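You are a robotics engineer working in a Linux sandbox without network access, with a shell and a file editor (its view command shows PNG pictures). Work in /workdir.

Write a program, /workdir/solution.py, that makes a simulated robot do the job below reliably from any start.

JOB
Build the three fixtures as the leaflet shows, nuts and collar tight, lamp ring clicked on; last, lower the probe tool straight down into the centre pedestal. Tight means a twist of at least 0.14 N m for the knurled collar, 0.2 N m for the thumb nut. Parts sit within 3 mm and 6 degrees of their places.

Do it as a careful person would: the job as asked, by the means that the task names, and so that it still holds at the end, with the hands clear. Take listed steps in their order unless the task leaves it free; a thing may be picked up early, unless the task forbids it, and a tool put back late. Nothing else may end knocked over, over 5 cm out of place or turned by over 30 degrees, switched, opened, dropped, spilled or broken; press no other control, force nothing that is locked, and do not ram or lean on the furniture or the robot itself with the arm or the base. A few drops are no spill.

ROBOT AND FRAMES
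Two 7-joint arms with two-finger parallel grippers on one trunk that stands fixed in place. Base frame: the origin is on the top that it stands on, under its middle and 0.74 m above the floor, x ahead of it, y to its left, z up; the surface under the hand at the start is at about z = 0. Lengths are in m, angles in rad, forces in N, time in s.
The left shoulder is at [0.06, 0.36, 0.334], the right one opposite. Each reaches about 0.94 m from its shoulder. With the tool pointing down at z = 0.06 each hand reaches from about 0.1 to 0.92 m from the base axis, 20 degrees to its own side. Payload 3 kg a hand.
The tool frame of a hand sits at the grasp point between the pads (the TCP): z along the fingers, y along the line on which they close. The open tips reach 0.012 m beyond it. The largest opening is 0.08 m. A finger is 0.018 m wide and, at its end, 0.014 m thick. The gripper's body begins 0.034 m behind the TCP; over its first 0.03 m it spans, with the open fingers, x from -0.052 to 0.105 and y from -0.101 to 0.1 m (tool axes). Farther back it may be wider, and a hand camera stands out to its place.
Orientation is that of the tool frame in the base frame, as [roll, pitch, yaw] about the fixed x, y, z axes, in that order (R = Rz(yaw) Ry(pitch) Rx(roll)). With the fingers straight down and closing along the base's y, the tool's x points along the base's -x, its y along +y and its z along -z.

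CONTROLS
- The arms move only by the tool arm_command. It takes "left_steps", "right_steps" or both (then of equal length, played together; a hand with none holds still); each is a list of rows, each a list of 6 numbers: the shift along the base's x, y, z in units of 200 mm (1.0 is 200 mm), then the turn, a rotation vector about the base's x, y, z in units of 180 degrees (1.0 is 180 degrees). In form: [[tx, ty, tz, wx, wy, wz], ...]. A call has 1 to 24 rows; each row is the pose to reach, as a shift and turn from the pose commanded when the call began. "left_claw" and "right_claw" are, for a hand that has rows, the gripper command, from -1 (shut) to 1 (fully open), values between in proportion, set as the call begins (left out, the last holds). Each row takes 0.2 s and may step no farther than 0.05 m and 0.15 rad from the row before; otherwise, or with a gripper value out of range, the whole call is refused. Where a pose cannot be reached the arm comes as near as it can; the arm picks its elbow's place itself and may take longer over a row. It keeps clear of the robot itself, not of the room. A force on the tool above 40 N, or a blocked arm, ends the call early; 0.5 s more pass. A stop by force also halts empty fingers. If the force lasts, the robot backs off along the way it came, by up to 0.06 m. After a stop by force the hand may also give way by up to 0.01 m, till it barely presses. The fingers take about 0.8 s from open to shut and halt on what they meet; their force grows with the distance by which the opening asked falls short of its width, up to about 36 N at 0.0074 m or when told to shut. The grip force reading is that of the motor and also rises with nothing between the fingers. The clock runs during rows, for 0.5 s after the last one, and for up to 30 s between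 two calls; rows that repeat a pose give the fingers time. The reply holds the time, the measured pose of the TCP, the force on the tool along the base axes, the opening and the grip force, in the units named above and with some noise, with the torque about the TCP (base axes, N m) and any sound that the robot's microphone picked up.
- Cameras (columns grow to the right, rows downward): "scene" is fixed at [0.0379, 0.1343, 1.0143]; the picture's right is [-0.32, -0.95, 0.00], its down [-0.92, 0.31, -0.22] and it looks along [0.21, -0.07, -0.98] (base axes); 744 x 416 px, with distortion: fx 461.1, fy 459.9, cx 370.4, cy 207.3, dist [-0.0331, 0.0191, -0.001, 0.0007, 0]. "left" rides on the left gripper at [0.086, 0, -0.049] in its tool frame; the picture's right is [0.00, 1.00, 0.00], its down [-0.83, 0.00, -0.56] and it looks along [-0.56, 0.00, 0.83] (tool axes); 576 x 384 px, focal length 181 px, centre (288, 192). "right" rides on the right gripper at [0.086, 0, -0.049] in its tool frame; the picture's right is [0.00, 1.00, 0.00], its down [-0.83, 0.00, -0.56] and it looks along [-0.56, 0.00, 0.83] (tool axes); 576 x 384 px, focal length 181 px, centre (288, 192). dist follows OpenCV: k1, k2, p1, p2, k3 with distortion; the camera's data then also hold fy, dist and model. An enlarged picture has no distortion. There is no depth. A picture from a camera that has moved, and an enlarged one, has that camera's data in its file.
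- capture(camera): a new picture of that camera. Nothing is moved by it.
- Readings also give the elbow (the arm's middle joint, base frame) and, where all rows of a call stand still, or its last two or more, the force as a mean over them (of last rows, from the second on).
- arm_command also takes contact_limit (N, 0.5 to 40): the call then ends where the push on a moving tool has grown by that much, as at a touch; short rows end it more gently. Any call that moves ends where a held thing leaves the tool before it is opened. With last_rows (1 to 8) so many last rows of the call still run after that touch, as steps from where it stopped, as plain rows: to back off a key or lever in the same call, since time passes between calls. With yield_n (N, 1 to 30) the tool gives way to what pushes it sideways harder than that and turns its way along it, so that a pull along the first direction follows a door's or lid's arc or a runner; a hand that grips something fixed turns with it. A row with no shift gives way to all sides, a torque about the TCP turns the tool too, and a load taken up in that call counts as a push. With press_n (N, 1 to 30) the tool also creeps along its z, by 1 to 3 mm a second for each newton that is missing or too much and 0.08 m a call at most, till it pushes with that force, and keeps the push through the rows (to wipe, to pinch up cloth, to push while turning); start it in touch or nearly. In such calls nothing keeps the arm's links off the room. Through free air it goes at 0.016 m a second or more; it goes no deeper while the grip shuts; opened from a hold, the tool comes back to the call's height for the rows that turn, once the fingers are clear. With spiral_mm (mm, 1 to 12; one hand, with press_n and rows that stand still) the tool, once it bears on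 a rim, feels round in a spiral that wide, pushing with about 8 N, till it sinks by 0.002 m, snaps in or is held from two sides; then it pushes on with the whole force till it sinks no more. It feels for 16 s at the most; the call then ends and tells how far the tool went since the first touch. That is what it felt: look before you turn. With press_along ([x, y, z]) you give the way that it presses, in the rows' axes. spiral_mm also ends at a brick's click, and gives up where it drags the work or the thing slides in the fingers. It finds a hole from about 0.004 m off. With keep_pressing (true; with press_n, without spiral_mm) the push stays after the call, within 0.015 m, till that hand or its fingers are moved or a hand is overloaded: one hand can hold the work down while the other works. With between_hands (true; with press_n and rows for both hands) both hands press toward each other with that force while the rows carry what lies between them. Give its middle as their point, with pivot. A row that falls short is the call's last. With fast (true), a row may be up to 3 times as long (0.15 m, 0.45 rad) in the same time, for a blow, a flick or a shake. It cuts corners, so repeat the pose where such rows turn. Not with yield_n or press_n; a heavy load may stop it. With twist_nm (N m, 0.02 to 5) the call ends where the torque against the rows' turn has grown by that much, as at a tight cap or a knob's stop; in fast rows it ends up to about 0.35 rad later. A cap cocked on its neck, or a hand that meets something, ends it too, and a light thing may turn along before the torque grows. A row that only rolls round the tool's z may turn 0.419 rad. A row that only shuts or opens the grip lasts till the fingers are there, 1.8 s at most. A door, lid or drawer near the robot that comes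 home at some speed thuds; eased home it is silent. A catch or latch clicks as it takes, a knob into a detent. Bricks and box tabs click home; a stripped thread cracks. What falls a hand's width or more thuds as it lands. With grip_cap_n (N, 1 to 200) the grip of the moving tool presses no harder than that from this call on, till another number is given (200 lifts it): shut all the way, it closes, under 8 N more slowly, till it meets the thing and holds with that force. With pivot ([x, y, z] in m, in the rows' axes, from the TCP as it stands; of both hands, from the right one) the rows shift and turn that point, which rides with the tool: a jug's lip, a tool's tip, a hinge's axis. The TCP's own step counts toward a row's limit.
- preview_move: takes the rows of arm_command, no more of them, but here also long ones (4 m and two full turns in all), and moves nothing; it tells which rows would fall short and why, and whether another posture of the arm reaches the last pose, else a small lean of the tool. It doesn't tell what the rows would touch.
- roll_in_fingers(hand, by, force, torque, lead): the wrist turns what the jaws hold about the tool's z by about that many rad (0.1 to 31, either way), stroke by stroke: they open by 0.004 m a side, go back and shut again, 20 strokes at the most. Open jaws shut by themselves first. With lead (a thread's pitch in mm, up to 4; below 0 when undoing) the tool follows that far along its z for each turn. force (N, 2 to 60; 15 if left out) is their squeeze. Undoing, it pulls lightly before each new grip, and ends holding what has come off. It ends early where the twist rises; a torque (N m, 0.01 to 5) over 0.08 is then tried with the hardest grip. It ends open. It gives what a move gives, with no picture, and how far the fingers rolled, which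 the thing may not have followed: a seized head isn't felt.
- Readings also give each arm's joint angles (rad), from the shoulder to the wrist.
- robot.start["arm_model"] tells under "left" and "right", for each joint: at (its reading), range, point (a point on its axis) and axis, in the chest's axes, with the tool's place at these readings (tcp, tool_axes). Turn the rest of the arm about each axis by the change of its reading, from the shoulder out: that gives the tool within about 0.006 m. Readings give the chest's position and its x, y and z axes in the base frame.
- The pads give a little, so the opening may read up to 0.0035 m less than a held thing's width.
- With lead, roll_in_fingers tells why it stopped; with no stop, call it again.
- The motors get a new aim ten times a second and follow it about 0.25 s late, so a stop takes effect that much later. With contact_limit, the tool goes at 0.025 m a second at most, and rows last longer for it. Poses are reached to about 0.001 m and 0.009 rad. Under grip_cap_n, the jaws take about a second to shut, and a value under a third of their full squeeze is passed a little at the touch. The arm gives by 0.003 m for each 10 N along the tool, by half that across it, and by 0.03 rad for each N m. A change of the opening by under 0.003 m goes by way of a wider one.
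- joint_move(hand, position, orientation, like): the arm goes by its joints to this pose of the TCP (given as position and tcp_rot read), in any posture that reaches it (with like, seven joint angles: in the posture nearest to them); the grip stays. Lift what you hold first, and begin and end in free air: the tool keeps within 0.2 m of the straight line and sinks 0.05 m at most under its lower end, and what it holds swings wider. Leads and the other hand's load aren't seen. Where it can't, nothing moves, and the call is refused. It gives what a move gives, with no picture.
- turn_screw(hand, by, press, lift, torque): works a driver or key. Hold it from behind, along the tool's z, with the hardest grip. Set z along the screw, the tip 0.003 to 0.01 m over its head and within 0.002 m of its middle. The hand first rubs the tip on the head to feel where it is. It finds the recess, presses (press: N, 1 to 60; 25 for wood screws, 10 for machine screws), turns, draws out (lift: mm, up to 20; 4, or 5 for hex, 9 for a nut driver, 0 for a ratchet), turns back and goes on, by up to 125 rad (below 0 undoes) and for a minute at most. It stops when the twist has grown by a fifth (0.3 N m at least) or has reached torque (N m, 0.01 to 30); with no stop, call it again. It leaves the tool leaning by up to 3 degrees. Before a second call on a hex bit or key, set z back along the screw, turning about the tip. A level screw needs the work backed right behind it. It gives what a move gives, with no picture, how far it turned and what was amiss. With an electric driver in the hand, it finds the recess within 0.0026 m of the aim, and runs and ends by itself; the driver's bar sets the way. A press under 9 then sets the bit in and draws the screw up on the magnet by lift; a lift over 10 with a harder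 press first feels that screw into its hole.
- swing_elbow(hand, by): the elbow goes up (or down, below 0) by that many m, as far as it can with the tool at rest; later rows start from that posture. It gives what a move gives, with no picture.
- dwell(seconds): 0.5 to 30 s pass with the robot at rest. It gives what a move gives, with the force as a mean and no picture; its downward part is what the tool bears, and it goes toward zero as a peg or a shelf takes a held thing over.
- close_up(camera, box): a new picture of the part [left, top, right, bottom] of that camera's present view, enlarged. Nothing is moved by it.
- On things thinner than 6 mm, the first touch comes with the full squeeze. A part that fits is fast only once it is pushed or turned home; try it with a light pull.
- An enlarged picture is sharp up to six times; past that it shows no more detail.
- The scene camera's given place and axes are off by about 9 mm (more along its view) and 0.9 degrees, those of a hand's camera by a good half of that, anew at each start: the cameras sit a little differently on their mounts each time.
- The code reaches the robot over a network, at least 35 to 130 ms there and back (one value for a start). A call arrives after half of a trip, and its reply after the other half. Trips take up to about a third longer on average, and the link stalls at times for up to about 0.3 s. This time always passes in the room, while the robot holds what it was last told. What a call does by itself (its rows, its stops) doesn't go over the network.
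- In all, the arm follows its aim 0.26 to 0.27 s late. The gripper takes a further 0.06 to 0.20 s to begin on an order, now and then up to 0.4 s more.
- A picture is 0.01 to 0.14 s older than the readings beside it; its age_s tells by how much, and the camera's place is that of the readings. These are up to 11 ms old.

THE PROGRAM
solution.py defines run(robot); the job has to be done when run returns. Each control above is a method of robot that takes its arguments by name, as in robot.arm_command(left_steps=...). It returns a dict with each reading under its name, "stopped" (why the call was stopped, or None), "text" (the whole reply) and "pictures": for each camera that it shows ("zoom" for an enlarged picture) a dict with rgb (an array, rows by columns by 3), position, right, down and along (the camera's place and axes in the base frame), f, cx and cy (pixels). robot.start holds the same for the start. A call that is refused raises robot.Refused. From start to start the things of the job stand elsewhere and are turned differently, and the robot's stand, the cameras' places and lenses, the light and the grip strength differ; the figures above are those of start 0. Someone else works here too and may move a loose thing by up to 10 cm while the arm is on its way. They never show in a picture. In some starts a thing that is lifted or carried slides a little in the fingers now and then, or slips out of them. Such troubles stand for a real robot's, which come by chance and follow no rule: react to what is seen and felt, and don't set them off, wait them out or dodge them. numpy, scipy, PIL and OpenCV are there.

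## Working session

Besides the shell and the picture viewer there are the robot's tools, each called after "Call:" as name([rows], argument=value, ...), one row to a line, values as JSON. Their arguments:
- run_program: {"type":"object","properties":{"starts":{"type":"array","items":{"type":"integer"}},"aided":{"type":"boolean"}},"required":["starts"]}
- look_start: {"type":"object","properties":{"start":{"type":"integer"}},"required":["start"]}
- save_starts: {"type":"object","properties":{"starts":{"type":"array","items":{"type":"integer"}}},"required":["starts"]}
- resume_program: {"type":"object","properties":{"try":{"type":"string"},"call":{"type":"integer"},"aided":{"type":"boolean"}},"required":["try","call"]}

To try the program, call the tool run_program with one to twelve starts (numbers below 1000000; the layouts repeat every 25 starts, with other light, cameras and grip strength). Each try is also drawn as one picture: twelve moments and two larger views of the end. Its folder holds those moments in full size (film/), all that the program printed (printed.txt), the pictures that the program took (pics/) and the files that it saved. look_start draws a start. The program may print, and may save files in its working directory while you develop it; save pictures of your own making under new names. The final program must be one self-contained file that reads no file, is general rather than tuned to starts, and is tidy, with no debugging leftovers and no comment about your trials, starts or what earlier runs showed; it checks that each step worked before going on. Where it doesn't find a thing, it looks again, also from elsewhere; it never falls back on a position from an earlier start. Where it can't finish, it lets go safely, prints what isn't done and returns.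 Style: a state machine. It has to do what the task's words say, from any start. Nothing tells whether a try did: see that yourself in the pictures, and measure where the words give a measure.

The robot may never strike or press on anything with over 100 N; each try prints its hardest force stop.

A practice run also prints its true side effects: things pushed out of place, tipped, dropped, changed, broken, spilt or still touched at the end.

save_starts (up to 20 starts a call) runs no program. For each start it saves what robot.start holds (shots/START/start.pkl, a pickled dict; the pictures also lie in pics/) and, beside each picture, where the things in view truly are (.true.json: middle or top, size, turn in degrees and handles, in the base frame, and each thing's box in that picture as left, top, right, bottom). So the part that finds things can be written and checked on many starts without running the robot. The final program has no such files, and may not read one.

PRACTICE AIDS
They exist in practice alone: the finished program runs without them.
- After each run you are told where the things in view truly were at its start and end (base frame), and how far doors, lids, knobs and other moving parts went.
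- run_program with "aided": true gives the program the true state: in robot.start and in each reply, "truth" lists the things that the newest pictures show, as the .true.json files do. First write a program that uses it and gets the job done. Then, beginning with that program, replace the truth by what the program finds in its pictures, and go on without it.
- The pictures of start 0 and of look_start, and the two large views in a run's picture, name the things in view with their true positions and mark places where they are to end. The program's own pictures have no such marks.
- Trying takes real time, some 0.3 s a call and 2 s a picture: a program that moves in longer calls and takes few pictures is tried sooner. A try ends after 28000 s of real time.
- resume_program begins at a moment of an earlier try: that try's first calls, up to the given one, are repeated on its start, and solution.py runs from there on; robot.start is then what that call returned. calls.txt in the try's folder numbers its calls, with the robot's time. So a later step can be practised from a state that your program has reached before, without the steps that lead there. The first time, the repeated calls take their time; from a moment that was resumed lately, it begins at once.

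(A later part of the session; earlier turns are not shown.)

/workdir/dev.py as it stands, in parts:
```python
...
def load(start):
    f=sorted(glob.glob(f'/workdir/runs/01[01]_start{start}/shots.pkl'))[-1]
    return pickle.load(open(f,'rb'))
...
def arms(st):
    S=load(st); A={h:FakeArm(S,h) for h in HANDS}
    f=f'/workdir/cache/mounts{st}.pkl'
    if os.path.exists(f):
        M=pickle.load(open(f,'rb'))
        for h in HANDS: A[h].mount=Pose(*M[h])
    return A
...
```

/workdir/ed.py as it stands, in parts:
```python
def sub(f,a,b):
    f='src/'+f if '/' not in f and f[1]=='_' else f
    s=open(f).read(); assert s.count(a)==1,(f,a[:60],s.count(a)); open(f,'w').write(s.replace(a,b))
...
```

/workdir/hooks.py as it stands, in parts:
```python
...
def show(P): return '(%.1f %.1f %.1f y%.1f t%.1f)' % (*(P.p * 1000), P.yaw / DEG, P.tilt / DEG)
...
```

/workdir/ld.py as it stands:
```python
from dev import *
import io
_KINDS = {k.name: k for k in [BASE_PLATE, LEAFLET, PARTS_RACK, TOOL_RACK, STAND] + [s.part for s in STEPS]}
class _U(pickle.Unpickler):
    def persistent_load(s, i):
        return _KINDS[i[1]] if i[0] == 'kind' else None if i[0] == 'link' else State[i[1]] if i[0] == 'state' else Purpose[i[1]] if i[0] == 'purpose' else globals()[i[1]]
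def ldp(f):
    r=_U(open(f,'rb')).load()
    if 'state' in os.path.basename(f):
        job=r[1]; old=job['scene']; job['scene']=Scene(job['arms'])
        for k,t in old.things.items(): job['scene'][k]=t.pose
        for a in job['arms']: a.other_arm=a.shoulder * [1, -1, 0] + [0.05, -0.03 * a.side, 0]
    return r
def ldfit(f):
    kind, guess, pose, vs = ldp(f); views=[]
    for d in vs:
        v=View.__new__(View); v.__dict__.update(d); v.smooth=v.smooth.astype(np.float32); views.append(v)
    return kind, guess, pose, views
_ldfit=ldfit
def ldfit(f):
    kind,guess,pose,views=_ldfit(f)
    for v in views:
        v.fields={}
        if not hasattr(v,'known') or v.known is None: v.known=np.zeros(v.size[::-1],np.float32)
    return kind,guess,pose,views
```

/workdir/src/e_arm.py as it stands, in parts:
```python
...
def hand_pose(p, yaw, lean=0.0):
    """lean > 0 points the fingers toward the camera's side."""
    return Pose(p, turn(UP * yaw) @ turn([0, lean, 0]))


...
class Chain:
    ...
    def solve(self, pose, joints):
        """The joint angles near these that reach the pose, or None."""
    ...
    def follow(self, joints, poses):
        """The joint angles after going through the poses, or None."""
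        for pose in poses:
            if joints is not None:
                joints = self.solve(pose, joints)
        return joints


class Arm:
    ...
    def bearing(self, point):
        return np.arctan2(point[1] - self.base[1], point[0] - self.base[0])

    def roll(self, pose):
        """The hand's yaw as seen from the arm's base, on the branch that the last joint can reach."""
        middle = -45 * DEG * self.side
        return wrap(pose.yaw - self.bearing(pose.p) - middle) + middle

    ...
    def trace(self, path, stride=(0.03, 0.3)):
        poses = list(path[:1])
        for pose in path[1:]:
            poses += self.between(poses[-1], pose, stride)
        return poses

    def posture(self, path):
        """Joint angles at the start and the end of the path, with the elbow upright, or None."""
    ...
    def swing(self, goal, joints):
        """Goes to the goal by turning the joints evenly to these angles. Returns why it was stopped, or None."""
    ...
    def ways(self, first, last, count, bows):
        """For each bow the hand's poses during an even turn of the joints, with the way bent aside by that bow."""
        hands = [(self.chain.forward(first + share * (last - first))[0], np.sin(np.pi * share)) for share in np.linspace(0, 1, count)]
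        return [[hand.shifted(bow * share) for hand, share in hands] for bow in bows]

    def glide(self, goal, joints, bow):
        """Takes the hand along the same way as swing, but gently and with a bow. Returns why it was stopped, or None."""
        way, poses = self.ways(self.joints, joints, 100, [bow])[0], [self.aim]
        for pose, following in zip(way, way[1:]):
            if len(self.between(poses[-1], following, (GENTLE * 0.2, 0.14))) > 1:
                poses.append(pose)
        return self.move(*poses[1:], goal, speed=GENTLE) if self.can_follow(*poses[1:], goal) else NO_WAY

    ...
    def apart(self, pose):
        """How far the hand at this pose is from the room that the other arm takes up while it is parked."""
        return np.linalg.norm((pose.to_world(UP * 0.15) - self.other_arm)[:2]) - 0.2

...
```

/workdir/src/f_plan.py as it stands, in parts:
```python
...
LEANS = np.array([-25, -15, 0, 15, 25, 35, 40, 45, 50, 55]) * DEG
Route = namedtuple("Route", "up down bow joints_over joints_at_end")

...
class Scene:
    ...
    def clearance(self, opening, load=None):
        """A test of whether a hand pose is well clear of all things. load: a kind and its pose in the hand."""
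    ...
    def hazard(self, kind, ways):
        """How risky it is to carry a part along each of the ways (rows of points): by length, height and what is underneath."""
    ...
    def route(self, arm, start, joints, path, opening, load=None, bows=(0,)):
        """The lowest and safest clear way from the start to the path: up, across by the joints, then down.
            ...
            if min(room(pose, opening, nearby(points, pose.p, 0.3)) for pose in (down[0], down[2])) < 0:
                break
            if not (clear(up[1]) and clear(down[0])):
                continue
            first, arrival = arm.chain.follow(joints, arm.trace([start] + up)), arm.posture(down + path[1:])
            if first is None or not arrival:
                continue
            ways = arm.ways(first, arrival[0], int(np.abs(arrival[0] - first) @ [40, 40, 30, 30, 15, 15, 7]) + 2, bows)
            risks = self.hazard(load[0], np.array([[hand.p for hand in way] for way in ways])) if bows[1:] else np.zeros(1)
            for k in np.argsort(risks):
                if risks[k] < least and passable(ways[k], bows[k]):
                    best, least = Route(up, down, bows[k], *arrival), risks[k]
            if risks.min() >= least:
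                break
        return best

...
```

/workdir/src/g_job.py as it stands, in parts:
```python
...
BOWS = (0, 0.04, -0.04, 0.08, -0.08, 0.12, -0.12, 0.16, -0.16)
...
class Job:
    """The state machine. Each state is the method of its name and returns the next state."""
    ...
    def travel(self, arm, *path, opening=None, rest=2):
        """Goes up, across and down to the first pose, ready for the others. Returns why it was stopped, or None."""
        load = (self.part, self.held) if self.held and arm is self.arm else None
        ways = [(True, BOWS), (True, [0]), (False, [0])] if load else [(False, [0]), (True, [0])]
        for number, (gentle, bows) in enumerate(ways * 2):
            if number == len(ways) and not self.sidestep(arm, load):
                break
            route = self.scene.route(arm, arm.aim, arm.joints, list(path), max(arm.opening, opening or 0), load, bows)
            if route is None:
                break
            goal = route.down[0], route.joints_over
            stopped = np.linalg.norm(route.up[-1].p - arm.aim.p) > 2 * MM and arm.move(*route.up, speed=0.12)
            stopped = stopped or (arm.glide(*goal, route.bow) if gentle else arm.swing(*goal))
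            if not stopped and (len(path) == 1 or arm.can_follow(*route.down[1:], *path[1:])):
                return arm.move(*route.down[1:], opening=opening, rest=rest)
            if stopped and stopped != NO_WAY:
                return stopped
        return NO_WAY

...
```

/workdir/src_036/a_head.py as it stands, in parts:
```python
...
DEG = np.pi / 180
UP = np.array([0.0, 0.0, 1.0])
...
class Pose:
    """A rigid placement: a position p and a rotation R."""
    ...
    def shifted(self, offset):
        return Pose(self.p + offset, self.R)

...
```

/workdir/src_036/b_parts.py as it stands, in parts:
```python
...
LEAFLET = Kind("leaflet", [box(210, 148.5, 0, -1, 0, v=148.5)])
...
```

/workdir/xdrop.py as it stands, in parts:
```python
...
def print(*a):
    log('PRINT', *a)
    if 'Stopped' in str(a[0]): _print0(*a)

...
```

View /workdir/runs/038_start7/film.png

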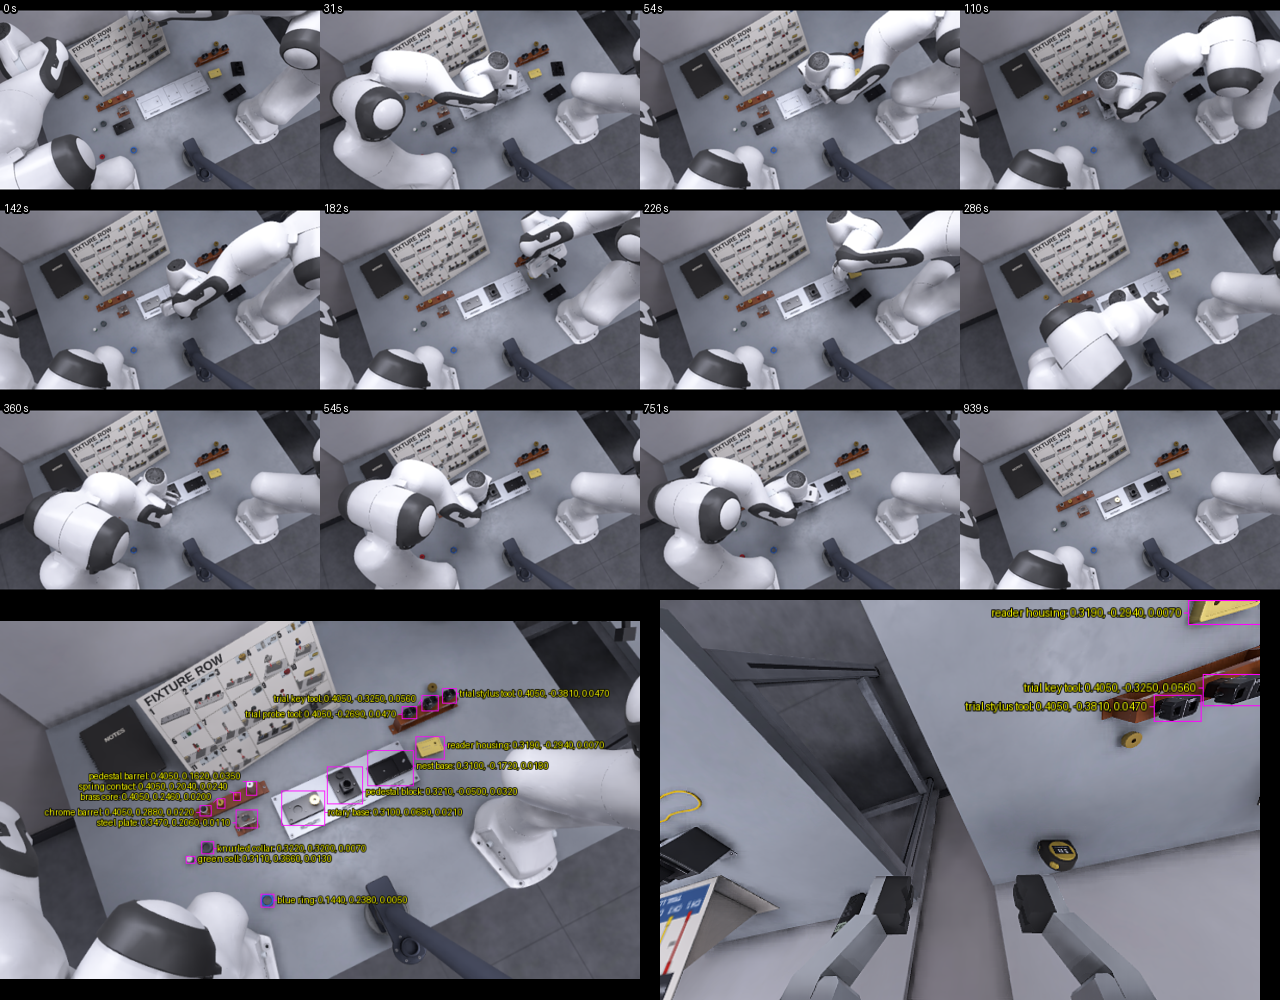

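```bash
cd /workdir && grep -n "^S7[0-9] " runs/038_start7/log.txt; sed -n '/^S70 /,/^S80 /p' runs/038_start7/log.txt | cut -c1-260; cat src/e_arm.py
```

```text
303:S70 #213 SCREW first thumb nut real 410 
326:S71 #235 RELEASE first thumb nut real 828 height 4.53
329:S72 #237 CHECK first thumb nut real 831 
331:S73 #238 PLAN first thumb nut real 832 
332:S74 #238 NEXT_STEP second thumb nut real 832 
333:S75 #238 PLAN second thumb nut real 832 
334:S76 #238 APPROACH second thumb nut real 834 right grip (0.0 0.0 23.9 y0.0 t25.0) w24 goal (440.0 -175.0 0.0 y28.8 t0.0) FETCH
335:S77 #238 PLAN second thumb nut real 836 
336:S78 #238 APPROACH second thumb nut real 839 right grip (0.0 0.0 23.9 y-15.0 t25.0) w24 goal (440.0 -175.0 0.0 y28.8 t0.0) FETCH
337:S79 #238 PLAN second thumb nut real 841 
S70 #213 SCREW first thumb nut real 410 
  *#214 t368 l19  {'press_n': 4, 'press_along': [0, 0, -1], 'twist_nm': 0.2} -> (310.9 36.0 50.6 y170.3 t0.3) o23.6 F[4.8, -1.0, 5.0] T[0.02, 0.01, 0.0] q[-0.0,0.4,0.7,2.6,-0.9,0.3,-1.8] 
   #215 t370 l1  {'left_claw': -0.19} -> (310.8 36.1 50.5 y170.2 t0.2) o32.7 F[0.7, 0.4, 0.5] T[0.04, -0.03, -0.02] q[-0.0,0.4,0.7,2.6,-0.9,0.3,-1.8] 
   #216 t371 l2   -> (308.0 38.2 44.0 y169.8 t0.4) o32.7 F[-0.1, -0.1, -0.1] T[0.01, 0.01, -0.01] q[0.0,0.4,0.7,2.6,-0.9,0.4,-1.7] 
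  *#217 t411 l0 roll_in_fingers {'by': 10, 'force': 20, 'torque': 0.3, 'lead': 1.0} -> (310.2 35.9 43.4 y136.7 t0.8) o37.7 F[-0.2, 0.0, 0.8] T[0.01, -0.04, 0.01] q[-0.1,0.5,0.8,2.6,-1.0,0.4,-2.3] fingers rolled: 10.001 | strokes: 5
   #218 t412 l2   -> (309.0 37.7 45.0 y136.7 t0.2) o37.7 F[-0.3, -0.2, -0.1] T[0.02, 0.0, -0.01] q[-0.1,0.5,0.8,2.6,-1.0,0.4,-2.3] 
  *#219 t452 l0 roll_in_fingers {'by': 10, 'force': 20, 'torque': 0.3, 'lead': 1.0} -> (310.0 36.0 42.4 y103.8 t0.7) o37.7 F[-0.1, 0.2, -0.7] T[-0.06, 0.01, 0.01] q[-0.2,0.5,0.9,2.6,-1.1,0.5,-2.8] fingers rolled: 10.001 | strokes: 4
   #220 t453 l2   -> (309.0 37.7 45.4 y103.8 t0.2) o37.7 F[0.5, -0.5, -0.8] T[-0.01, 0.01, -0.02] q[-0.2,0.5,0.9,2.6,-1.1,0.4,-2.8] 
  *#221 t501 l0 roll_in_fingers {'by': 10, 'force': 20, 'torque': 0.3, 'lead': 1.0} -> (309.8 35.7 44.4 y-110.2 t0.3) o37.7 F[0.4, -0.4, 0.1] T[0.0, 0.0, 0.02] q[0.3,0.3,0.5,2.6,-0.7,0.3,-0.5] fingers rolled: 10.001 | strokes: 5
   #222 t502 l2   -> (309.3 37.0 45.1 y-110.2 t0.2) o37.7 F[0.1, 0.8, 0.2] T[0.0, 0.04, -0.02] q[0.3,0.3,0.5,2.6,-0.7,0.3,-0.5] 
  *#223 t545 l0 roll_in_fingers {'by': 10, 'force': 20, 'torque': 0.3, 'lead': 1.0} -> (310.1 35.9 46.2 y-143.1 t0.1) o37.2 F[0.6, -0.6, 1.0] T[-0.05, -0.01, 0.0] q[0.2,0.4,0.6,2.6,-0.8,0.3,-1.0] fingers rolled: 10.001 | strokes: 5
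   #224 t546 l2   -> (308.5 38.0 45.3 y-143.1 t0.1) o37.2 F[0.7, -0.6, 0.4] T[-0.01, -0.01, 0.04] q[0.2,0.4,0.6,2.6,-0.8,0.3,-1.0] 
  *#225 t597 l0 roll_in_fingers {'by': 10, 'force': 20, 'torque': 0.3, 'lead': 1.0} -> (309.1 36.0 47.0 y-176.4 t0.6) o38.1 F[0.4, 0.1, 0.9] T[0.0, 0.03, -0.01] q[0.1,0.4,0.7,2.6,-0.8,0.3,-1.5] fingers rolled: 10.001 | strokes: 6
   #226 t598 l2   -> (309.7 36.8 45.9 y-176.4 t0.4) o38.1 F[-0.2, 0.2, -0.1] T[-0.02, 0.0, 0.02] q[0.1,0.4,0.7,2.6,-0.9,0.3,-1.6] 
  *#227 t655 l0 roll_in_fingers {'by': 10, 'force': 20, 'torque': 0.3, 'lead': 1.0} -> (310.0 36.3 48.2 y-149.8 t0.1) o37.9 F[-0.1, 0.0, -1.0] T[0.0, -0.02, 0.0] q[0.2,0.4,0.6,2.6,-0.7,0.3,-1.2] fingers rolled: 10.001 | strokes: 8
   #228 t656 l2   -> (309.2 36.6 45.5 y-149.8 t0.1) o37.9 F[1.2, 0.6, 0.6] T[-0.02, 0.01, 0.0] q[0.2,0.4,0.6,2.6,-0.7,0.3,-1.2] 
  *#229 t702 l0 roll_in_fingers {'by': 10, 'force': 20, 'torque': 0.3, 'lead': 1.0} -> (309.9 36.2 49.0 y177.2 t0.1) o37.9 F[-0.4, -0.8, -0.2] T[0.03, 0.0, -0.03] q[0.0,0.4,0.7,2.6,-0.9,0.3,-1.7] fingers rolled: 10.001 | strokes: 5
   #230 t703 l2   -> (308.9 37.2 44.8 y177.1 t0.1) o37.9 F[-0.2, -0.4, 0.3] T[0.02, 0.0, 0.0] q[0.1,0.4,0.7,2.6,-0.9,0.3,-1.6] 
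  *#231 t751 l0 roll_in_fingers {'by': 10, 'force': 20, 'torque': 0.3, 'lead': 1.0} -> (309.5 36.5 48.1 y144.4 t0.5) o37.9 F[0.1, 0.5, -0.2] T[0.01, 0.04, 0.01] q[-0.0,0.4,0.8,2.6,-1.0,0.4,-2.1] fingers rolled: 10.001 | strokes: 6
   #232 t752 l2   -> (309.5 36.2 45.1 y144.5 t0.1) o37.9 F[-0.2, 0.7, -0.6] T[0.03, 0.02, 0.03] q[-0.0,0.4,0.8,2.6,-1.0,0.4,-2.2] 
  *#233 t797 l0 roll_in_fingers {'by': 10, 'force': 20, 'torque': 0.3, 'lead': 1.0} -> (308.3 36.7 48.2 y112.2 t0.5) o37.9 F[0.4, 0.0, 0.0] T[0.0, 0.01, 0.0] q[-0.1,0.5,0.9,2.6,-1.1,0.4,-2.7] fingers rolled: 10.001 | strokes: 4
   #234 t798 l2   -> (309.6 37.1 45.4 y112.2 t0.3) o37.9 F[0.5, 0.4, 0.5] T[-0.01, 0.0, 0.0] q[-0.1,0.5,0.9,2.6,-1.0,0.4,-2.7] 
  *#235 t855 l0 roll_in_fingers {'by': 10, 'force': 20, 'torque': 0.3, 'lead': 1.0} -> (309.9 36.0 49.0 y167.4 t0.7) o37.3 F[-0.8, -0.6, -0.6] T[0.01, -0.02, -0.02] q[0.0,0.4,0.7,2.6,-0.9,0.4,-1.8] fingers rolled: 8.43 | strokes: 6 | stopped: the twist at the 
S71 #235 RELEASE first thumb nut real 828 height 4.53
   #236 t856 l1  {'left_claw': -0.068} -> (309.9 36.0 49.0 y167.4 t0.7) o37.3 F[-0.9, -0.2, 0.1] T[0.01, 0.0, 0.04] q[0.0,0.4,0.7,2.6,-0.9,0.4,-1.8] 
   #237 t858 l5   -> (310.4 35.2 94.2 y167.4 t0.7) o37.3 F[-0.4, 0.5, 0.3] T[-0.02, 0.02, 0.02] q[-0.2,0.3,1.0,2.7,-0.6,0.4,-2.0] 
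S72 #237 CHECK first thumb nut real 831 
  FIT44 refine first thumb nut sup 0.98 n251 d=[-0.08 -0.14  0.09] (309.4 36.3 24.1 y-44.9 t0.0)
S73 #238 PLAN first thumb nut real 832 
S74 #238 NEXT_STEP second thumb nut real 832 
S75 #238 PLAN second thumb nut real 832 
S76 #238 APPROACH second thumb nut real 834 right grip (0.0 0.0 23.9 y0.0 t25.0) w24 goal (440.0 -175.0 0.0 y28.8 t0.0) FETCH
S77 #238 PLAN second thumb nut real 836 
S78 #238 APPROACH second thumb nut real 839 right grip (0.0 0.0 23.9 y-15.0 t25.0) w24 goal (440.0 -175.0 0.0 y28.8 t0.0) FETCH
S79 #238 PLAN second thumb nut real 841 
S80 #238 APPROACH second thumb nut real 843 right grip (0.0 0.0 23.9 y15.0 t25.0) w24 goal (440.0 -175.0 0.0 y28.8 t0.0) FETCH
# ---------------------------------------------------------------- the arms

# The hand frame is the tool frame turned over: z runs up the fingers, the camera sits at -x.
FLIP = np.diag([-1.0, 1.0, -1.0])
CAMERA = Pose([-0.086, 0, 0.049], turn([0, -np.arcsin(0.5617), 0]) @ np.array([[0, 1, 0], [1, 0, 0], [0, 0, -1.0]]))
FOCAL, PICTURE = 181.1, np.array([576, 384])
FULL_OPENING = 80 * MM
TIP, FINGER = 12 * MM, 14 * MM
GENTLE = 0.09
NO_WAY = "there is no way there"


@lru_cache(maxsize=64)
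def gripper(opening):
    """The hand as prisms in the hand frame, the two fingertips last."""
    half = opening / MM / 2
    shape = [box(32, 101, 12, 34, 100, kind="bulk"), box(12, 20, 2, 39, 75, u=41, kind="bulk"),
             box(10, 13, 2, 42, 72, u=-86, kind="bulk"), box(38, 13, 2, 54, 75, u=-70, kind="bulk"),
             rod(55, 100, 250, kind="bulk")]
    for half_u, half_v, low, high in ((10.5, 13, 18, 34), (10.5, 10, 5, 18), (9, 7, -12, 5)):
        shape += [box(half_u, half_v, 1, low, high, v=side * (half + half_v), kind="bulk") for side in (-1, 1)]
    return shape


def hand_pose(p, yaw, lean=0.0):
    """lean > 0 points the fingers toward the camera's side."""
    return Pose(p, turn(UP * yaw) @ turn([0, lean, 0]))


Shot = namedtuple("Shot", "picture pose opening")


class Link:
    """The robot with its newest readings and the sounds that it has heard."""

    def __init__(self, robot):
        self.robot, self.readings, self.heard = robot, robot.start, ""

    def call(self, control, **arguments):
        reply = getattr(self.robot, control)(**arguments)
        if "left_position" in reply:
            self.readings = reply
        self.heard += "".join(line for line in reply["text"].splitlines() if line.startswith("heard"))
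        return reply


class Chain:
    """The seven joints of an arm."""

    def __init__(self, model, chest):
        self.at, self.axes = np.array(model["at"]), unit(np.array(model["axis"]))
        self.points = np.add(model["point"], chest)
        self.low, self.high = np.transpose(model["range"]) + [[0.02], [-0.02]]
        self.hand = Pose(np.add(model["tcp"], chest), Rotation.from_matrix(np.transpose(model["tool_axes"])).as_matrix() @ FLIP)

    def forward(self, joints):
        """The hand's pose, and how it changes with each joint."""
        link, axes, points = Pose(), [], []
        for R, axis, point in zip(turn(self.axes * (joints - self.at)[:, None]), self.axes, self.points):
            axes.append(link.R @ axis)
            points.append(link.to_world(point))
            link = link * Pose(point - R @ point, R)
        hand = link * self.hand
        return hand, np.hstack([np.cross(axes, hand.p - points) / 0.3, axes]).T

    def solve(self, pose, joints):
        """The joint angles near these that reach the pose, or None."""
        for _ in range(25):
            hand, slope = self.forward(joints)
            miss = np.r_[(pose.p - hand.p) / 0.3, turn_of(pose.R @ hand.R.T)]
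            if np.linalg.norm(miss) < 0.004:
                return joints
            for _ in range(2):
                change = slope.T @ np.linalg.solve(slope @ slope.T + 3e-4 * np.eye(6), miss)
                slope = slope * ~((joints <= self.low) & (change < 0) | (joints >= self.high) & (change > 0))
            joints = np.clip(joints + change * min(1, 0.3 / np.abs(change).max()), self.low, self.high)
        return None

    def follow(self, joints, poses):
        """The joint angles after going through the poses, or None."""
        for pose in poses:
            if joints is not None:
                joints = self.solve(pose, joints)
        return joints


class Arm:
    """One arm with its gripper and camera. Its poses are hand frames; aim is the one last commanded."""

    def __init__(self, link, hand):
        self.link, self.hand = link, hand
        self.side = 1 if hand == "left" else -1
        start = link.robot.start
        self.chain = Chain(start["arm_model"][hand], start["chest position"])
        self.shoulder = self.chain.points[0]
        self.base = self.shoulder * [1, 1, 0]
        self.other_arm = self.shoulder * [1, -1, 0] + [0.05, -0.03 * self.side, 0]
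        self.mount, self.aim = CAMERA, self.pose
        self.shots = [Shot(start["pictures"][hand], self.pose, self.opening)]
        self.match_readings()

    def reading(self, name):
        return self.link.readings[f"{self.hand}_{name}"]

    @property
    def pose(self):
        R = Rotation.from_euler("xyz", self.reading("tcp_rot")).as_matrix()
        return Pose(self.reading("position"), R @ FLIP)

    @property
    def opening(self):
        return self.reading("opening")

    @property
    def joints(self):
        return np.array(self.reading("joint angles"))

    def bearing(self, point):
        return np.arctan2(point[1] - self.base[1], point[0] - self.base[0])

    def roll(self, pose):
        """The hand's yaw as seen from the arm's base, on the branch that the last joint can reach."""
        middle = -45 * DEG * self.side
        return wrap(pose.yaw - self.bearing(pose.p) - middle) + middle

    def between(self, a, b, stride):
        """Poses from a to b along an arc round the arm's base, no more than the stride (shift, turn) apart."""
        ends = np.array([np.r_[np.linalg.norm((pose.p - self.base)[:2]), self.bearing(pose.p), pose.p[2], self.roll(pose),
                               turn_of(turn(-UP * pose.yaw) @ pose.R)] for pose in (a, b)])
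        change = ends[1] - ends[0]
        if abs(wrap(change[3])) < 25 * DEG:
            change[3] = wrap(change[3])
        length = np.linalg.norm(change[:3] * [1, ends[:, 0].max(), 1])
        angle = np.hypot(change[1] + change[3], np.linalg.norm(change[4:])) + 0.3 * np.linalg.norm(change[4:])
        n = max(int(np.ceil(max(length / stride[0], angle / stride[1]))), 1)
        rows = ends[0] + np.arange(1, n + 1)[:, None] / n * change
        return [Pose(self.base + [r * np.cos(bearing), r * np.sin(bearing), z], turn(UP * (bearing + roll)) @ turn(swing))
                for r, bearing, z, roll, *swing in rows]

    def trace(self, path, stride=(0.03, 0.3)):
        poses = list(path[:1])
        for pose in path[1:]:
            poses += self.between(poses[-1], pose, stride)
        return poses

    def posture(self, path):
        """Joint angles at the start and the end of the path, with the elbow upright, or None."""
        seed = np.array([-self.side * self.bearing(path[0].p), 0, 0, 2.4, 0, 0.7, self.side * self.roll(path[0])])
        first = self.chain.solve(path[0], seed)
        last = self.chain.follow(first, self.trace(path))
        if last is None or max(first[3], last[3]) > self.chain.high[3] - 0.015 or abs(last[2]) > 0.9:
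            return None
        return first, last

    def steps(self, start, poses):
        rows = [np.r_[(pose.p - start.p) / 0.2, turn_of(pose.R @ start.R.T) / np.pi] for pose in poses]
        return {f"{self.hand}_steps": np.round(rows, 6).tolist()}

    def move(self, *path, opening=None, speed=0.22, rest=0, **options):
        """Goes through the poses of the path and rests there for so many rows. Returns why it was stopped, or None."""
        poses = self.trace((self.aim,) + path, (speed * 0.2, 0.14))
        poses += poses[-1:] * rest
        if opening is not None:
            options[f"{self.hand}_claw"] = float(np.clip(2 * opening / FULL_OPENING - 1, -1, 1))
        for k in range(0, len(poses) - 1, 24):
            reply = self.link.call("arm_command", **self.steps(poses[k], poses[k + 1:k + 25]), **options)
            stopped = reply["stopped"] or (NO_WAY if "out of reach" in reply["text"] else None)
            if stopped:
                break
        self.aim, way = poses[-1], poses[-1].p - poses[0].p
        if stopped and "contact_limit" in options:
            self.aim = self.aim.shifted(way * ((self.pose.p - self.aim.p) @ way) / (way @ way))
        if "press_n" in options or np.linalg.norm(self.aim.p - self.pose.p) > 5 * MM:
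            self.aim = self.pose
        return stopped

    def swing(self, goal, joints):
        """Goes to the goal by turning the joints evenly to these angles. Returns why it was stopped, or None."""
        legs = int(np.abs(joints - self.joints)[:6].max() / 1.1) + 1
        for number, like in enumerate(np.linspace(self.joints, joints, legs + 1)[1:], 1):
            pose = goal if number == legs else self.chain.forward(like)[0]
            try:
                stopped = self.link.call("joint_move", hand=self.hand, position=pose.p.tolist(), like=like.tolist(),
                                         orientation=Rotation.from_matrix(pose.R @ FLIP).as_euler("xyz").tolist())["stopped"]
            except self.link.robot.Refused:
                return NO_WAY
            self.aim = self.pose if stopped else pose
            if stopped:
                return stopped
        return None

    def ways(self, first, last, count, bows):
        """For each bow the hand's poses during an even turn of the joints, with the way bent aside by that bow."""
        hands = [(self.chain.forward(first + share * (last - first))[0], np.sin(np.pi * share)) for share in np.linspace(0, 1, count)]
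        return [[hand.shifted(bow * share) for hand, share in hands] for bow in bows]

    def glide(self, goal, joints, bow):
        """Takes the hand along the same way as swing, but gently and with a bow. Returns why it was stopped, or None."""
        way, poses = self.ways(self.joints, joints, 100, [bow])[0], [self.aim]
        for pose, following in zip(way, way[1:]):
            if len(self.between(poses[-1], following, (GENTLE * 0.2, 0.14))) > 1:
                poses.append(pose)
        return self.move(*poses[1:], goal, speed=GENTLE) if self.can_follow(*poses[1:], goal) else NO_WAY

    def settle(self, pose, above=UP):
        """Comes down to the pose in shrinking steps and works off what is missing, as finely as the arm steps."""
        gap = np.linalg.norm(pose.p - self.aim.p)
        self.move(*[pose.shifted(above * back * MM) for back in (20, 9, 4, 1.5, 0) if back * MM < max(gap - MM, 5 * MM)])
        raised = pose.shifted(above * 2 * MM)
        for share in (0.3, 0.6, 0.6):
            miss, swing = self.pose.p - pose.p, turn_of(self.pose.R @ pose.R.T)
            if np.abs(miss).max() < 0.75 * MM and np.abs(swing).max() < 0.5 * DEG:
                break
            self.aim = Pose(pose.p + share * miss, turn(share * swing) @ pose.R)
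            self.move(raised, pose, raised, pose)

    def touch(self, pose, force):
        """Creeps toward the pose until it meets that force. Returns why it was stopped, or None."""
        return self.move(pose, speed=0.0125, contact_limit=force)

    def set_opening(self, opening):
        return self.move(self.aim, opening=opening)

    def apart(self, pose):
        """How far the hand at this pose is from the room that the other arm takes up while it is parked."""
        return np.linalg.norm((pose.to_world(UP * 0.15) - self.other_arm)[:2]) - 0.2

    def slack(self, pose):
        """A quick measure of how far the pose is from the limits of the elbow and the last joint, and from the other arm."""
        flange, axis = pose.to_world(UP * 0.207), pose.R[:, 2]
        inward = self.shoulder + UP * 0.1 - flange
        span = np.linalg.norm(flange + 0.088 * unit(inward - axis * (inward @ axis)) - self.shoulder)
        return min(span - 0.221, (0.705 - span) / 2, (155 * DEG - abs(self.roll(pose) + 45 * DEG * self.side)) / 10, self.apart(pose) / 2)

    def can_follow(self, *path):
        poses = self.trace((self.aim,) + path)
        rows = poses[:0:-(len(poses) // 25 + 1)][::-1]
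        return "every row is in reach" in self.link.call("preview_move", **self.steps(poses[0], rows))["text"]

    def eye_at(self, point, yaw, lean=0.0):
        """The hand pose that puts the camera at the point."""
        pose = hand_pose((0, 0, 0), yaw, lean)
        return pose.shifted(point - (pose * CAMERA).p)

    def match_readings(self):
        """Finds by how much the places given with the pictures differ from the arm's readings."""
        given = [given_camera(shot.picture) for shot in self.shots]
        misses = [camera.p - (shot.pose * CAMERA).p for camera, shot in zip(given, self.shots)]
        rows = [np.c_[np.eye(3), camera.R[:, 2]] for camera in given] + [[0, 0, 0.1, 0]]
        x = np.linalg.lstsq(np.vstack(rows), np.r_[np.concatenate(misses), 0], rcond=None)[0]
        self.bias, self.given_mount = x[:3], CAMERA * Pose(UP * x[3])

    def view(self, shot):
        hand = given_camera(shot.picture).shifted(-self.bias) * self.given_mount.inv()
        return View(shot.picture, hand, self.mount, [(hand, gripper(shot.opening))])

    def shoot(self, window=None):
        """A picture, or an enlarged window (left, top, right, bottom) of it."""
        if window is None:
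            picture = self.link.call("capture", camera=self.hand)["pictures"][self.hand]
        else:
            picture = self.link.call("close_up", camera=self.hand, box=[int(x) for x in window])["pictures"]["zoom"]
        return Shot(picture, self.pose, self.opening)

    def look(self, points, margin=4):
        """The sharpest picture that shows all the points."""
        q = (self.pose * self.mount).to_local(np.atleast_2d(points))
        pixels = np.clip(PICTURE / 2 + FOCAL * q[:, :2] / np.maximum(q[:, 2:], 0.01), 0, PICTURE)
        low, high = pixels.min(0) - margin, pixels.max(0) + margin
        size = np.ceil(np.clip(((high - low) / PICTURE).max(), 1 / 6, 1) * 192) * PICTURE / 192
        corner = np.clip(np.round((low + high - size) / 2), 0, PICTURE - size)
        return self.shoot(np.r_[corner, corner + size])
```

```bash
cd /workdir && ./ls1 runs/038_start6; grep "^S.*NEXT_STEP" runs/038_start6/log.txt | awk '{printf "%s ", $NF}'
```

```text
== runs/038_start6
S30 199s nest base: dragR search×2 insp fetchL seatL
S52 320s first thumb nut: seatL [is not where was] search×2 insp seatL
S85 1160s chrome barrel: seatL spiral
S95 1191s steel plate: insp seatR spiral
S116 1346s blue ring: dragL search×2 insp fetchR seatL spiral
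S138 1458s spring contact: seatL spiral
S202 1887s reader housing: fetchR seatR spiral
S228 2005s stylus tool: seatR spiral
96 142 199 320 694 1160 1191 1303 1346 1458 1528 1593 1632 1816 1887 1961 2005 2045 2075 
```

```bash
cd /workdir && cat t10.py; ls runs/038_start7/state07*
```

```text
"""planner from a saved PLAN state: t10.py dir:S ..."""
from ld import *
import sys,time
cv2.setNumThreads(1)
def job_at(d,n):
    st,keep,_=ldp(f'runs/{d}/state{int(n):03d}.pkl'); job=Job.__new__(Job); job.__dict__.update(keep)
    class L: readings={}
    for a in job.arms:
        a.link=L; rest=hand_pose((0.36,0.64*a.side,0.28),20*DEG*a.side); a.aim=rest; L.readings[a.hand+'_joint angles']=a.posture([rest])[0]
    job.unreachable=[]; job.fastened=False
    return job
def solve(job):
    sc,step=job.scene,job.step; s=''; job.rounds=0
    for k in range(4):
        pose=sc[step.part]; t=time.time(); r=job.plan(); p=job.chosen; t=time.time()-t
        if r is not State.APPROACH: return s+' FAIL %.0fs'%t
        s+=' %s-%s%.0f'%(p.purpose.name.lower(),p.arm.hand[0],(pose*p.grip.pose).tilt/DEG)+(' %.0fs'%t if t>5 else '')
        if p.purpose is Purpose.DRAG: s+=str(np.round((p.goal.p-pose.p)[:2]*1000))+('o%d'%round(p.grip.width*1000+8))+(' press' if room(p.grip.pose.shifted(UP),p.grip.width+CLEARANCE,step.part.skin+UP)<0.001 else '')
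        if p.purpose is Purpose.PASS: s+='@%.0f,%.0f'%tuple((p.goal*p.sequel.grip.pose).p[::2]*1000); p=p.sequel
        if p.purpose is Purpose.SEAT: return s
        sc[step.part]=sc.let_down(step.part,p.goal) if p.purpose is Purpose.DRAG else p.goal
    return s+' LOOP'
if __name__=='__main__':
  for a in sys.argv[1:]:
    job=job_at(*a.split(':')); pose=job.scene[job.part]
    print(a,job.part.name,show(Pose(pose.to_world(job.part.middle),pose.R)),solve(job),flush=True)
runs/038_start7/state070.pkl
runs/038_start7/state071.pkl
runs/038_start7/state073.pkl
runs/038_start7/state074.pkl
runs/038_start7/state075.pkl
runs/038_start7/state077.pkl
runs/038_start7/state079.pkl
```

```bash
cd /workdir && cat ld.py; cat > t12.py <<'E'
from ld import *
st,keep,_=ldp('runs/038_start7/state075.pkl'); job=Job.__new__(Job); job.__dict__.update(keep)
arm=job.arms[0]; print(show(arm.aim))
q=np.array([-0.2,0.3,1.0,2.7,-0.6,0.4,-2.0]); q=arm.chain.solve(arm.aim,q); print(q, arm.chain.low, arm.chain.high)
rest = hand_pose((0.36, 0.64 * arm.side, 0.28), 20 * DEG * arm.side)
print(job.scene.route(arm,arm.aim,q,[rest],0.037))
print(arm.roll(arm.aim)/DEG, arm.bearing(arm.aim.p)/DEG)
clear=job.scene.clearance(0.037)
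for height in np.arange(0.094,0.4,0.024):
    pose=arm.aim
    backed = pose * Pose(UP * min(max(height - pose.p[2], 0) / max(pose.R[2, 2], 0.5), 0.05)); up=[backed, backed.shifted(UP * max(height - backed.p[2], 0))]
    first=arm.chain.follow(q, arm.trace([pose]+up))
    print(height, clear(up[1]), first)
    if first is not None:
        last=arm.posture([rest])[0]
        way=arm.ways(first,last,40,[np.zeros(3)])[0]
        print('   ',''.join('.' if clear(h) else 'X' for h in way), np.round([arm.apart(h) for h in way][::4],3), arm.apart(pose))
E
python3 t12.py
```

```text
from dev import *
import io
_KINDS = {k.name: k for k in [BASE_PLATE, LEAFLET, PARTS_RACK, TOOL_RACK, STAND] + [s.part for s in STEPS]}
class _U(pickle.Unpickler):
    def persistent_load(s, i):
        return _KINDS[i[1]] if i[0] == 'kind' else None if i[0] == 'link' else State[i[1]] if i[0] == 'state' else Purpose[i[1]] if i[0] == 'purpose' else globals()[i[1]]
def ldp(f):
    r=_U(open(f,'rb')).load()
    if 'state' in os.path.basename(f):
        job=r[1]; old=job['scene']; job['scene']=Scene(job['arms'])
        for k,t in old.things.items(): job['scene'][k]=t.pose
        for a in job['arms']: a.other_arm=a.shoulder * [1, -1, 0] + [0.05, -0.03 * a.side, 0]
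    return r
def ldfit(f):
    kind, guess, pose, vs = ldp(f); views=[]
    for d in vs:
        v=View.__new__(View); v.__dict__.update(d); v.smooth=v.smooth.astype(np.float32); views.append(v)
    return kind, guess, pose, views
_ldfit=ldfit
def ldfit(f):
    kind,guess,pose,views=_ldfit(f)
    for v in views:
        v.fields={}
        if not hasattr(v,'known') or v.known is None: v.known=np.zeros(v.size[::-1],np.float32)
    return kind,guess,pose,views
(310.0 35.5 94.0 yaw 167.4 tilt 0.7)
[-0.22  0.27  1.02  2.66 -0.6   0.42 -2.02] [-2.84 -1.71 -2.84  0.12 -2.84 -0.56 -3.63] [2.84 1.71 2.84 3.02 2.84 3.1  2.06]
None
-140.22686265014832 -52.3797261459394
0.094 True [-0.22  0.27  1.02  2.66 -0.6   0.42 -2.02]
    ............XXXXXXX..................... [0.27 0.34 0.41 0.49 0.56 0.63 0.69 0.75 0.79 0.83] 0.26867682804553483
0.118 True [-0.4   0.17  1.25  2.68 -0.39  0.45 -2.17]
    .............XXXXXX..................... [0.27 0.34 0.41 0.48 0.56 0.62 0.69 0.74 0.79 0.83] 0.26867682804553483
0.142 True [-0.97  0.09  1.86  2.69 -0.2   0.5  -2.3 ]
    .............XXXXXX..................... [0.27 0.34 0.41 0.48 0.55 0.62 0.68 0.74 0.79 0.83] 0.26867682804553483
0.16599999999999998 True [-1.1   0.24  1.96  2.67 -0.4   0.61 -2.16]
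    ..............XXXXX..................... [0.27 0.33 0.41 0.48 0.55 0.62 0.68 0.74 0.79 0.83] 0.26867682804553483
0.18999999999999997 True [-1.17  0.33  2.04  2.65 -0.47  0.71 -2.11]
    ..............XXXXX..................... [0.27 0.33 0.4  0.47 0.55 0.62 0.68 0.74 0.79 0.83] 0.26867682804553483
0.21399999999999997 True [-1.22  0.4   2.1   2.63 -0.5   0.8  -2.08]
    ...............XXXX..................... [0.27 0.33 0.4  0.47 0.54 0.61 0.68 0.74 0.79 0.83] 0.26867682804553483
0.23799999999999996 True [-1.26  0.47  2.16  2.61 -0.51  0.89 -2.06]
    ...............XXXX..................... [0.27 0.33 0.39 0.46 0.54 0.61 0.68 0.74 0.79 0.83] 0.26867682804553483
0.26199999999999996 True [-1.28  0.52  2.2   2.58 -0.51  0.97 -2.05]
    ................XXXX.................... [0.27 0.32 0.39 0.46 0.53 0.6  0.67 0.73 0.79 0.83] 0.26867682804553483
0.2859999999999999 True [-1.29  0.56  2.25  2.54 -0.51  1.05 -2.05]
    ................XXXX.................... [0.27 0.32 0.38 0.45 0.53 0.6  0.67 0.73 0.79 0.83] 0.26867682804553483
0.30999999999999994 True [-1.3   0.6   2.28  2.51 -0.5   1.12 -2.05]
    ................XXXX.................... [0.27 0.32 0.38 0.45 0.52 0.6  0.67 0.73 0.79 0.83] 0.26867682804553483
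0.33399999999999996 True [-1.31  0.62  2.32  2.47 -0.48  1.18 -2.05]
    .................XXX.................... [0.27 0.31 0.37 0.44 0.52 0.59 0.67 0.73 0.79 0.83] 0.26867682804553483
0.3579999999999999 True [-1.31  0.65  2.35  2.42 -0.47  1.25 -2.05]
    .................XXXX................... [0.27 0.31 0.37 0.44 0.51 0.59 0.66 0.73 0.79 0.83] 0.26867682804553483
0.3819999999999999 True [-1.31  0.65  2.38  2.37 -0.45  1.31 -2.05]
    .................XXXX................... [0.27 0.31 0.37 0.43 0.51 0.59 0.66 0.73 0.79 0.83] 0.26867682804553483
```

```bash
cd /workdir && cat >> t12.py <<'E'
for h in way[::2]: print(show(h), clear(h))
print(show(job.scene[LEAFLET]))
E
python3 t12.py | tail -22; grep -c "" runs/038_start6/log.txt; grep -h -B1 -A3 "^S[0-9]* #[0-9]* CHECK.*nut" runs/03[2358]*/log.txt | grep -o "q\[.*\]" | head -30
```

```text
    .................XXXX................... [0.27 0.31 0.37 0.43 0.51 0.59 0.66 0.73 0.79 0.83] 0.26867682804553483
(310.1 34.9 382.0 yaw 167.4 tilt 0.7) True
(328.3 47.3 342.9 yaw 176.4 tilt 5.7) True
(344.8 64.3 305.9 yaw -174.2 tilt 10.5) True
(359.6 85.8 271.8 yaw -164.4 tilt 14.7) True
(373.0 111.3 241.1 yaw -154.2 tilt 18.5) True
(385.0 140.4 214.5 yaw -143.6 tilt 21.6) True
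(395.7 172.6 192.2 yaw -132.7 tilt 24.2) True
(405.0 207.3 174.6 yaw -121.6 tilt 26.1) True
(412.9 243.9 161.8 yaw -110.2 tilt 27.4) True
(419.4 281.8 153.8 yaw -98.6 tilt 28.1) False
(424.2 320.5 150.7 yaw -87.0 tilt 28.1) False
(427.2 359.5 152.1 yaw -75.3 tilt 27.4) True
(428.3 398.0 157.8 yaw -63.6 tilt 26.1) True
(427.2 435.8 167.3 yaw -52.0 tilt 24.2) True
(423.8 472.4 180.2 yaw -40.5 tilt 21.8) True
(417.9 507.4 195.7 yaw -29.1 tilt 18.8) True
(409.5 540.6 213.3 yaw -17.9 tilt 15.3) True
(398.4 571.7 232.2 yaw -6.9 tilt 11.4) True
(384.8 600.6 251.6 yaw 4.0 tilt 7.1) True
(368.5 627.2 270.7 yaw 14.7 tilt 2.4) True
(488.9 68.4 0.2 yaw -80.3 tilt 61.9)
1006
q[-0.2,0.3,1.0,2.7,-0.7,0.4,-2.2]
q[0.4,0.4,0.0,2.3,-0.0,0.9,-0.0]
q[0.4,0.8,0.9,1.9,-0.8,0.8,-2.8]
q[-0.2,0.3,1.0,2.7,-0.7,0.4,-2.1]
q[0.5,0.4,0.0,2.3,-0.1,0.9,-0.1]
q[0.6,0.7,0.6,1.9,-0.5,0.7,-1.2]
q[-0.2,0.3,-0.1,2.4,0.3,0.8,0.2]
q[1.4,0.6,-0.0,2.0,-0.4,1.4,-0.2]
q[0.3,0.4,0.2,2.3,-0.2,0.9,-0.0]
q[-0.2,0.3,1.0,2.7,-0.7,0.4,-2.1]
q[0.2,0.3,0.3,2.5,-0.4,0.6,-0.2]
q[0.6,0.7,0.6,1.9,-0.6,0.7,-1.2]
q[-0.2,0.3,1.0,2.7,-0.6,0.4,-2.0]
```

```bash
cd /workdir && cp -r src src_038 && cat ed.py && cat > p14.py <<'E'
from ed import *
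sub('src/f_plan.py','Route = namedtuple("Route", "up down bow joints_over joints_at_end")','Route = namedtuple("Route", "up down bow joints_up joints_over joints_at_end")')
sub('src/f_plan.py','Route(up, down, bows[k], *arrival)','Route(up, down, bows[k], first, *arrival)')
sub('src/f_plan.py','risks = self.hazard(load[0], np.array','risks = self.hazard(load and load[0], np.array')
sub('src/e_arm.py','''    def glide(self, goal, joints, bow):
        """Takes the hand along the same way as swing, but gently and with a bow. Returns why it was stopped, or None."""
        way, poses = self.ways(self.joints, joints, 100, [bow])[0], [self.aim]
''','''    def glide(self, goal, first, last, bow):
        """Takes the hand gently to the goal, on the bowed way between these postures. Returns why it was stopped, or None."""
        way, poses = self.ways(first, last, 100, [bow])[0], [self.aim]
''')
sub('src/g_job.py','''else [(False, [0]), (True, [0])]''','''else [(False, [0]), (True, [0]), (True, BOWS)]''')
sub('src/g_job.py','''            route = self.scene.route(arm, arm.aim, arm.joints, list(path), max(arm.opening, opening or 0), load, bows)
            if route is None:
                break
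            goal = route.down[0], route.joints_over
''','''            joints = (gentle and arm.posture([arm.aim]) or [arm.joints])[0]
            route = self.scene.route(arm, arm.aim, joints, list(path), max(arm.opening, opening or 0), load, bows)
            if route is None:
                continue
''')
sub('src/g_job.py','''            stopped = stopped or (arm.glide(*goal, route.bow) if gentle else arm.swing(*goal))
''','''            if not stopped and gentle:
                stopped = arm.glide(route.down[0], route.joints_up, route.joints_over, route.bow)
            elif not stopped:
                stopped = arm.swing(route.down[0], route.joints_over)
''')
E
python3 p14.py; cat dev.py | head -20; cat > t12.py <<'E'
from ld import *
st,keep,_=ldp('runs/038_start7/state075.pkl'); job=Job.__new__(Job); job.__dict__.update(keep)
arm=job.arms[0]; print(show(arm.aim))
q=arm.posture([arm.aim])[0]; print(q)
rest = hand_pose((0.36, 0.64 * arm.side, 0.28), 20 * DEG * arm.side)
r=job.scene.route(arm,arm.aim,q,[rest],0.037); print(show(r.up[1]), r.bow)
r=job.scene.route(arm,arm.aim,q,[rest],0.037,None,BOWS); print(show(r.up[1]), r.bow)
E
python3 t12.py; grep -n "arm.joints" src/g_job.py
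```

```text
def sub(f,a,b):
    f='src/'+f if '/' not in f and f[1]=='_' else f
    s=open(f).read(); assert s.count(a)==1,(f,a[:60],s.count(a)); open(f,'w').write(s.replace(a,b))
def between(f,a,b,new):
    f='src/'+f if '/' not in f and f[1]=='_' else f
    s=open(f).read(); assert s.count(a)==1,(f,a,s.count(a)); i=s.index(a); j=s.index(b,i+1) if b else len(s); open(f,'w').write(s[:i]+new+s[j:])
import os; os.environ["OMP_NUM_THREADS"]=os.environ["OPENBLAS_NUM_THREADS"]="1"
"""helpers for offline work"""
import pickle,glob,os
from PIL import Image
from mont import mont
_src=''.join(open(f).read() for f in sorted(glob.glob('/workdir/src/[a-y]_*.py')))
exec(compile(_src,'solution_src','exec'))
np.set_printoptions(precision=2,suppress=True,linewidth=200)
def overlay(view,items,gamma=0.7,crop=None,scale=1,size=None):
    im=(255*(view.smooth/255)**gamma).astype(np.uint8)
    if scale!=1: im=cv2.resize(im,None,fx=scale,fy=scale,interpolation=cv2.INTER_CUBIC)
    allp=[]
    for shape,pose in items:
        e=Edges(shape,pose,view,0.6*MM,np.clip(shape_size(shape)/25,0.6*MM,3*MM))
        if not len(e.points): continue
        e.match(0.4*MM); ok=(np.abs(e.errors(pose))<np.maximum(0.45*MM,1.1*e.scale))&(e.weight>0.25)
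        allp.append(e.pixels)
        for p,o in zip(e.pixels,ok):
            cv2.circle(im,tuple(int(round(x*16)) for x in (p+.5)*scale-.5),12,(0,255,0) if o else (255,0,255),-1,cv2.LINE_AA,4)
    I=Image.fromarray(im)
(310.0 35.5 94.0 yaw 167.4 tilt 0.7)
[ 0.91  0.12 -0.    2.69 -0.01  0.34 -2.43]
(310.1 34.9 178.0 yaw 167.4 tilt 0.7) [-0.  0.  0.]
(310.0 35.5 94.0 yaw 167.4 tilt 0.7) [-0.12  0.01  0.  ]
84:            joints = (gentle and arm.posture([arm.aim]) or [arm.joints])[0]
327:        way = self.scene.route(arm, arm.aim, arm.joints, self.descent(plan), opening)
```

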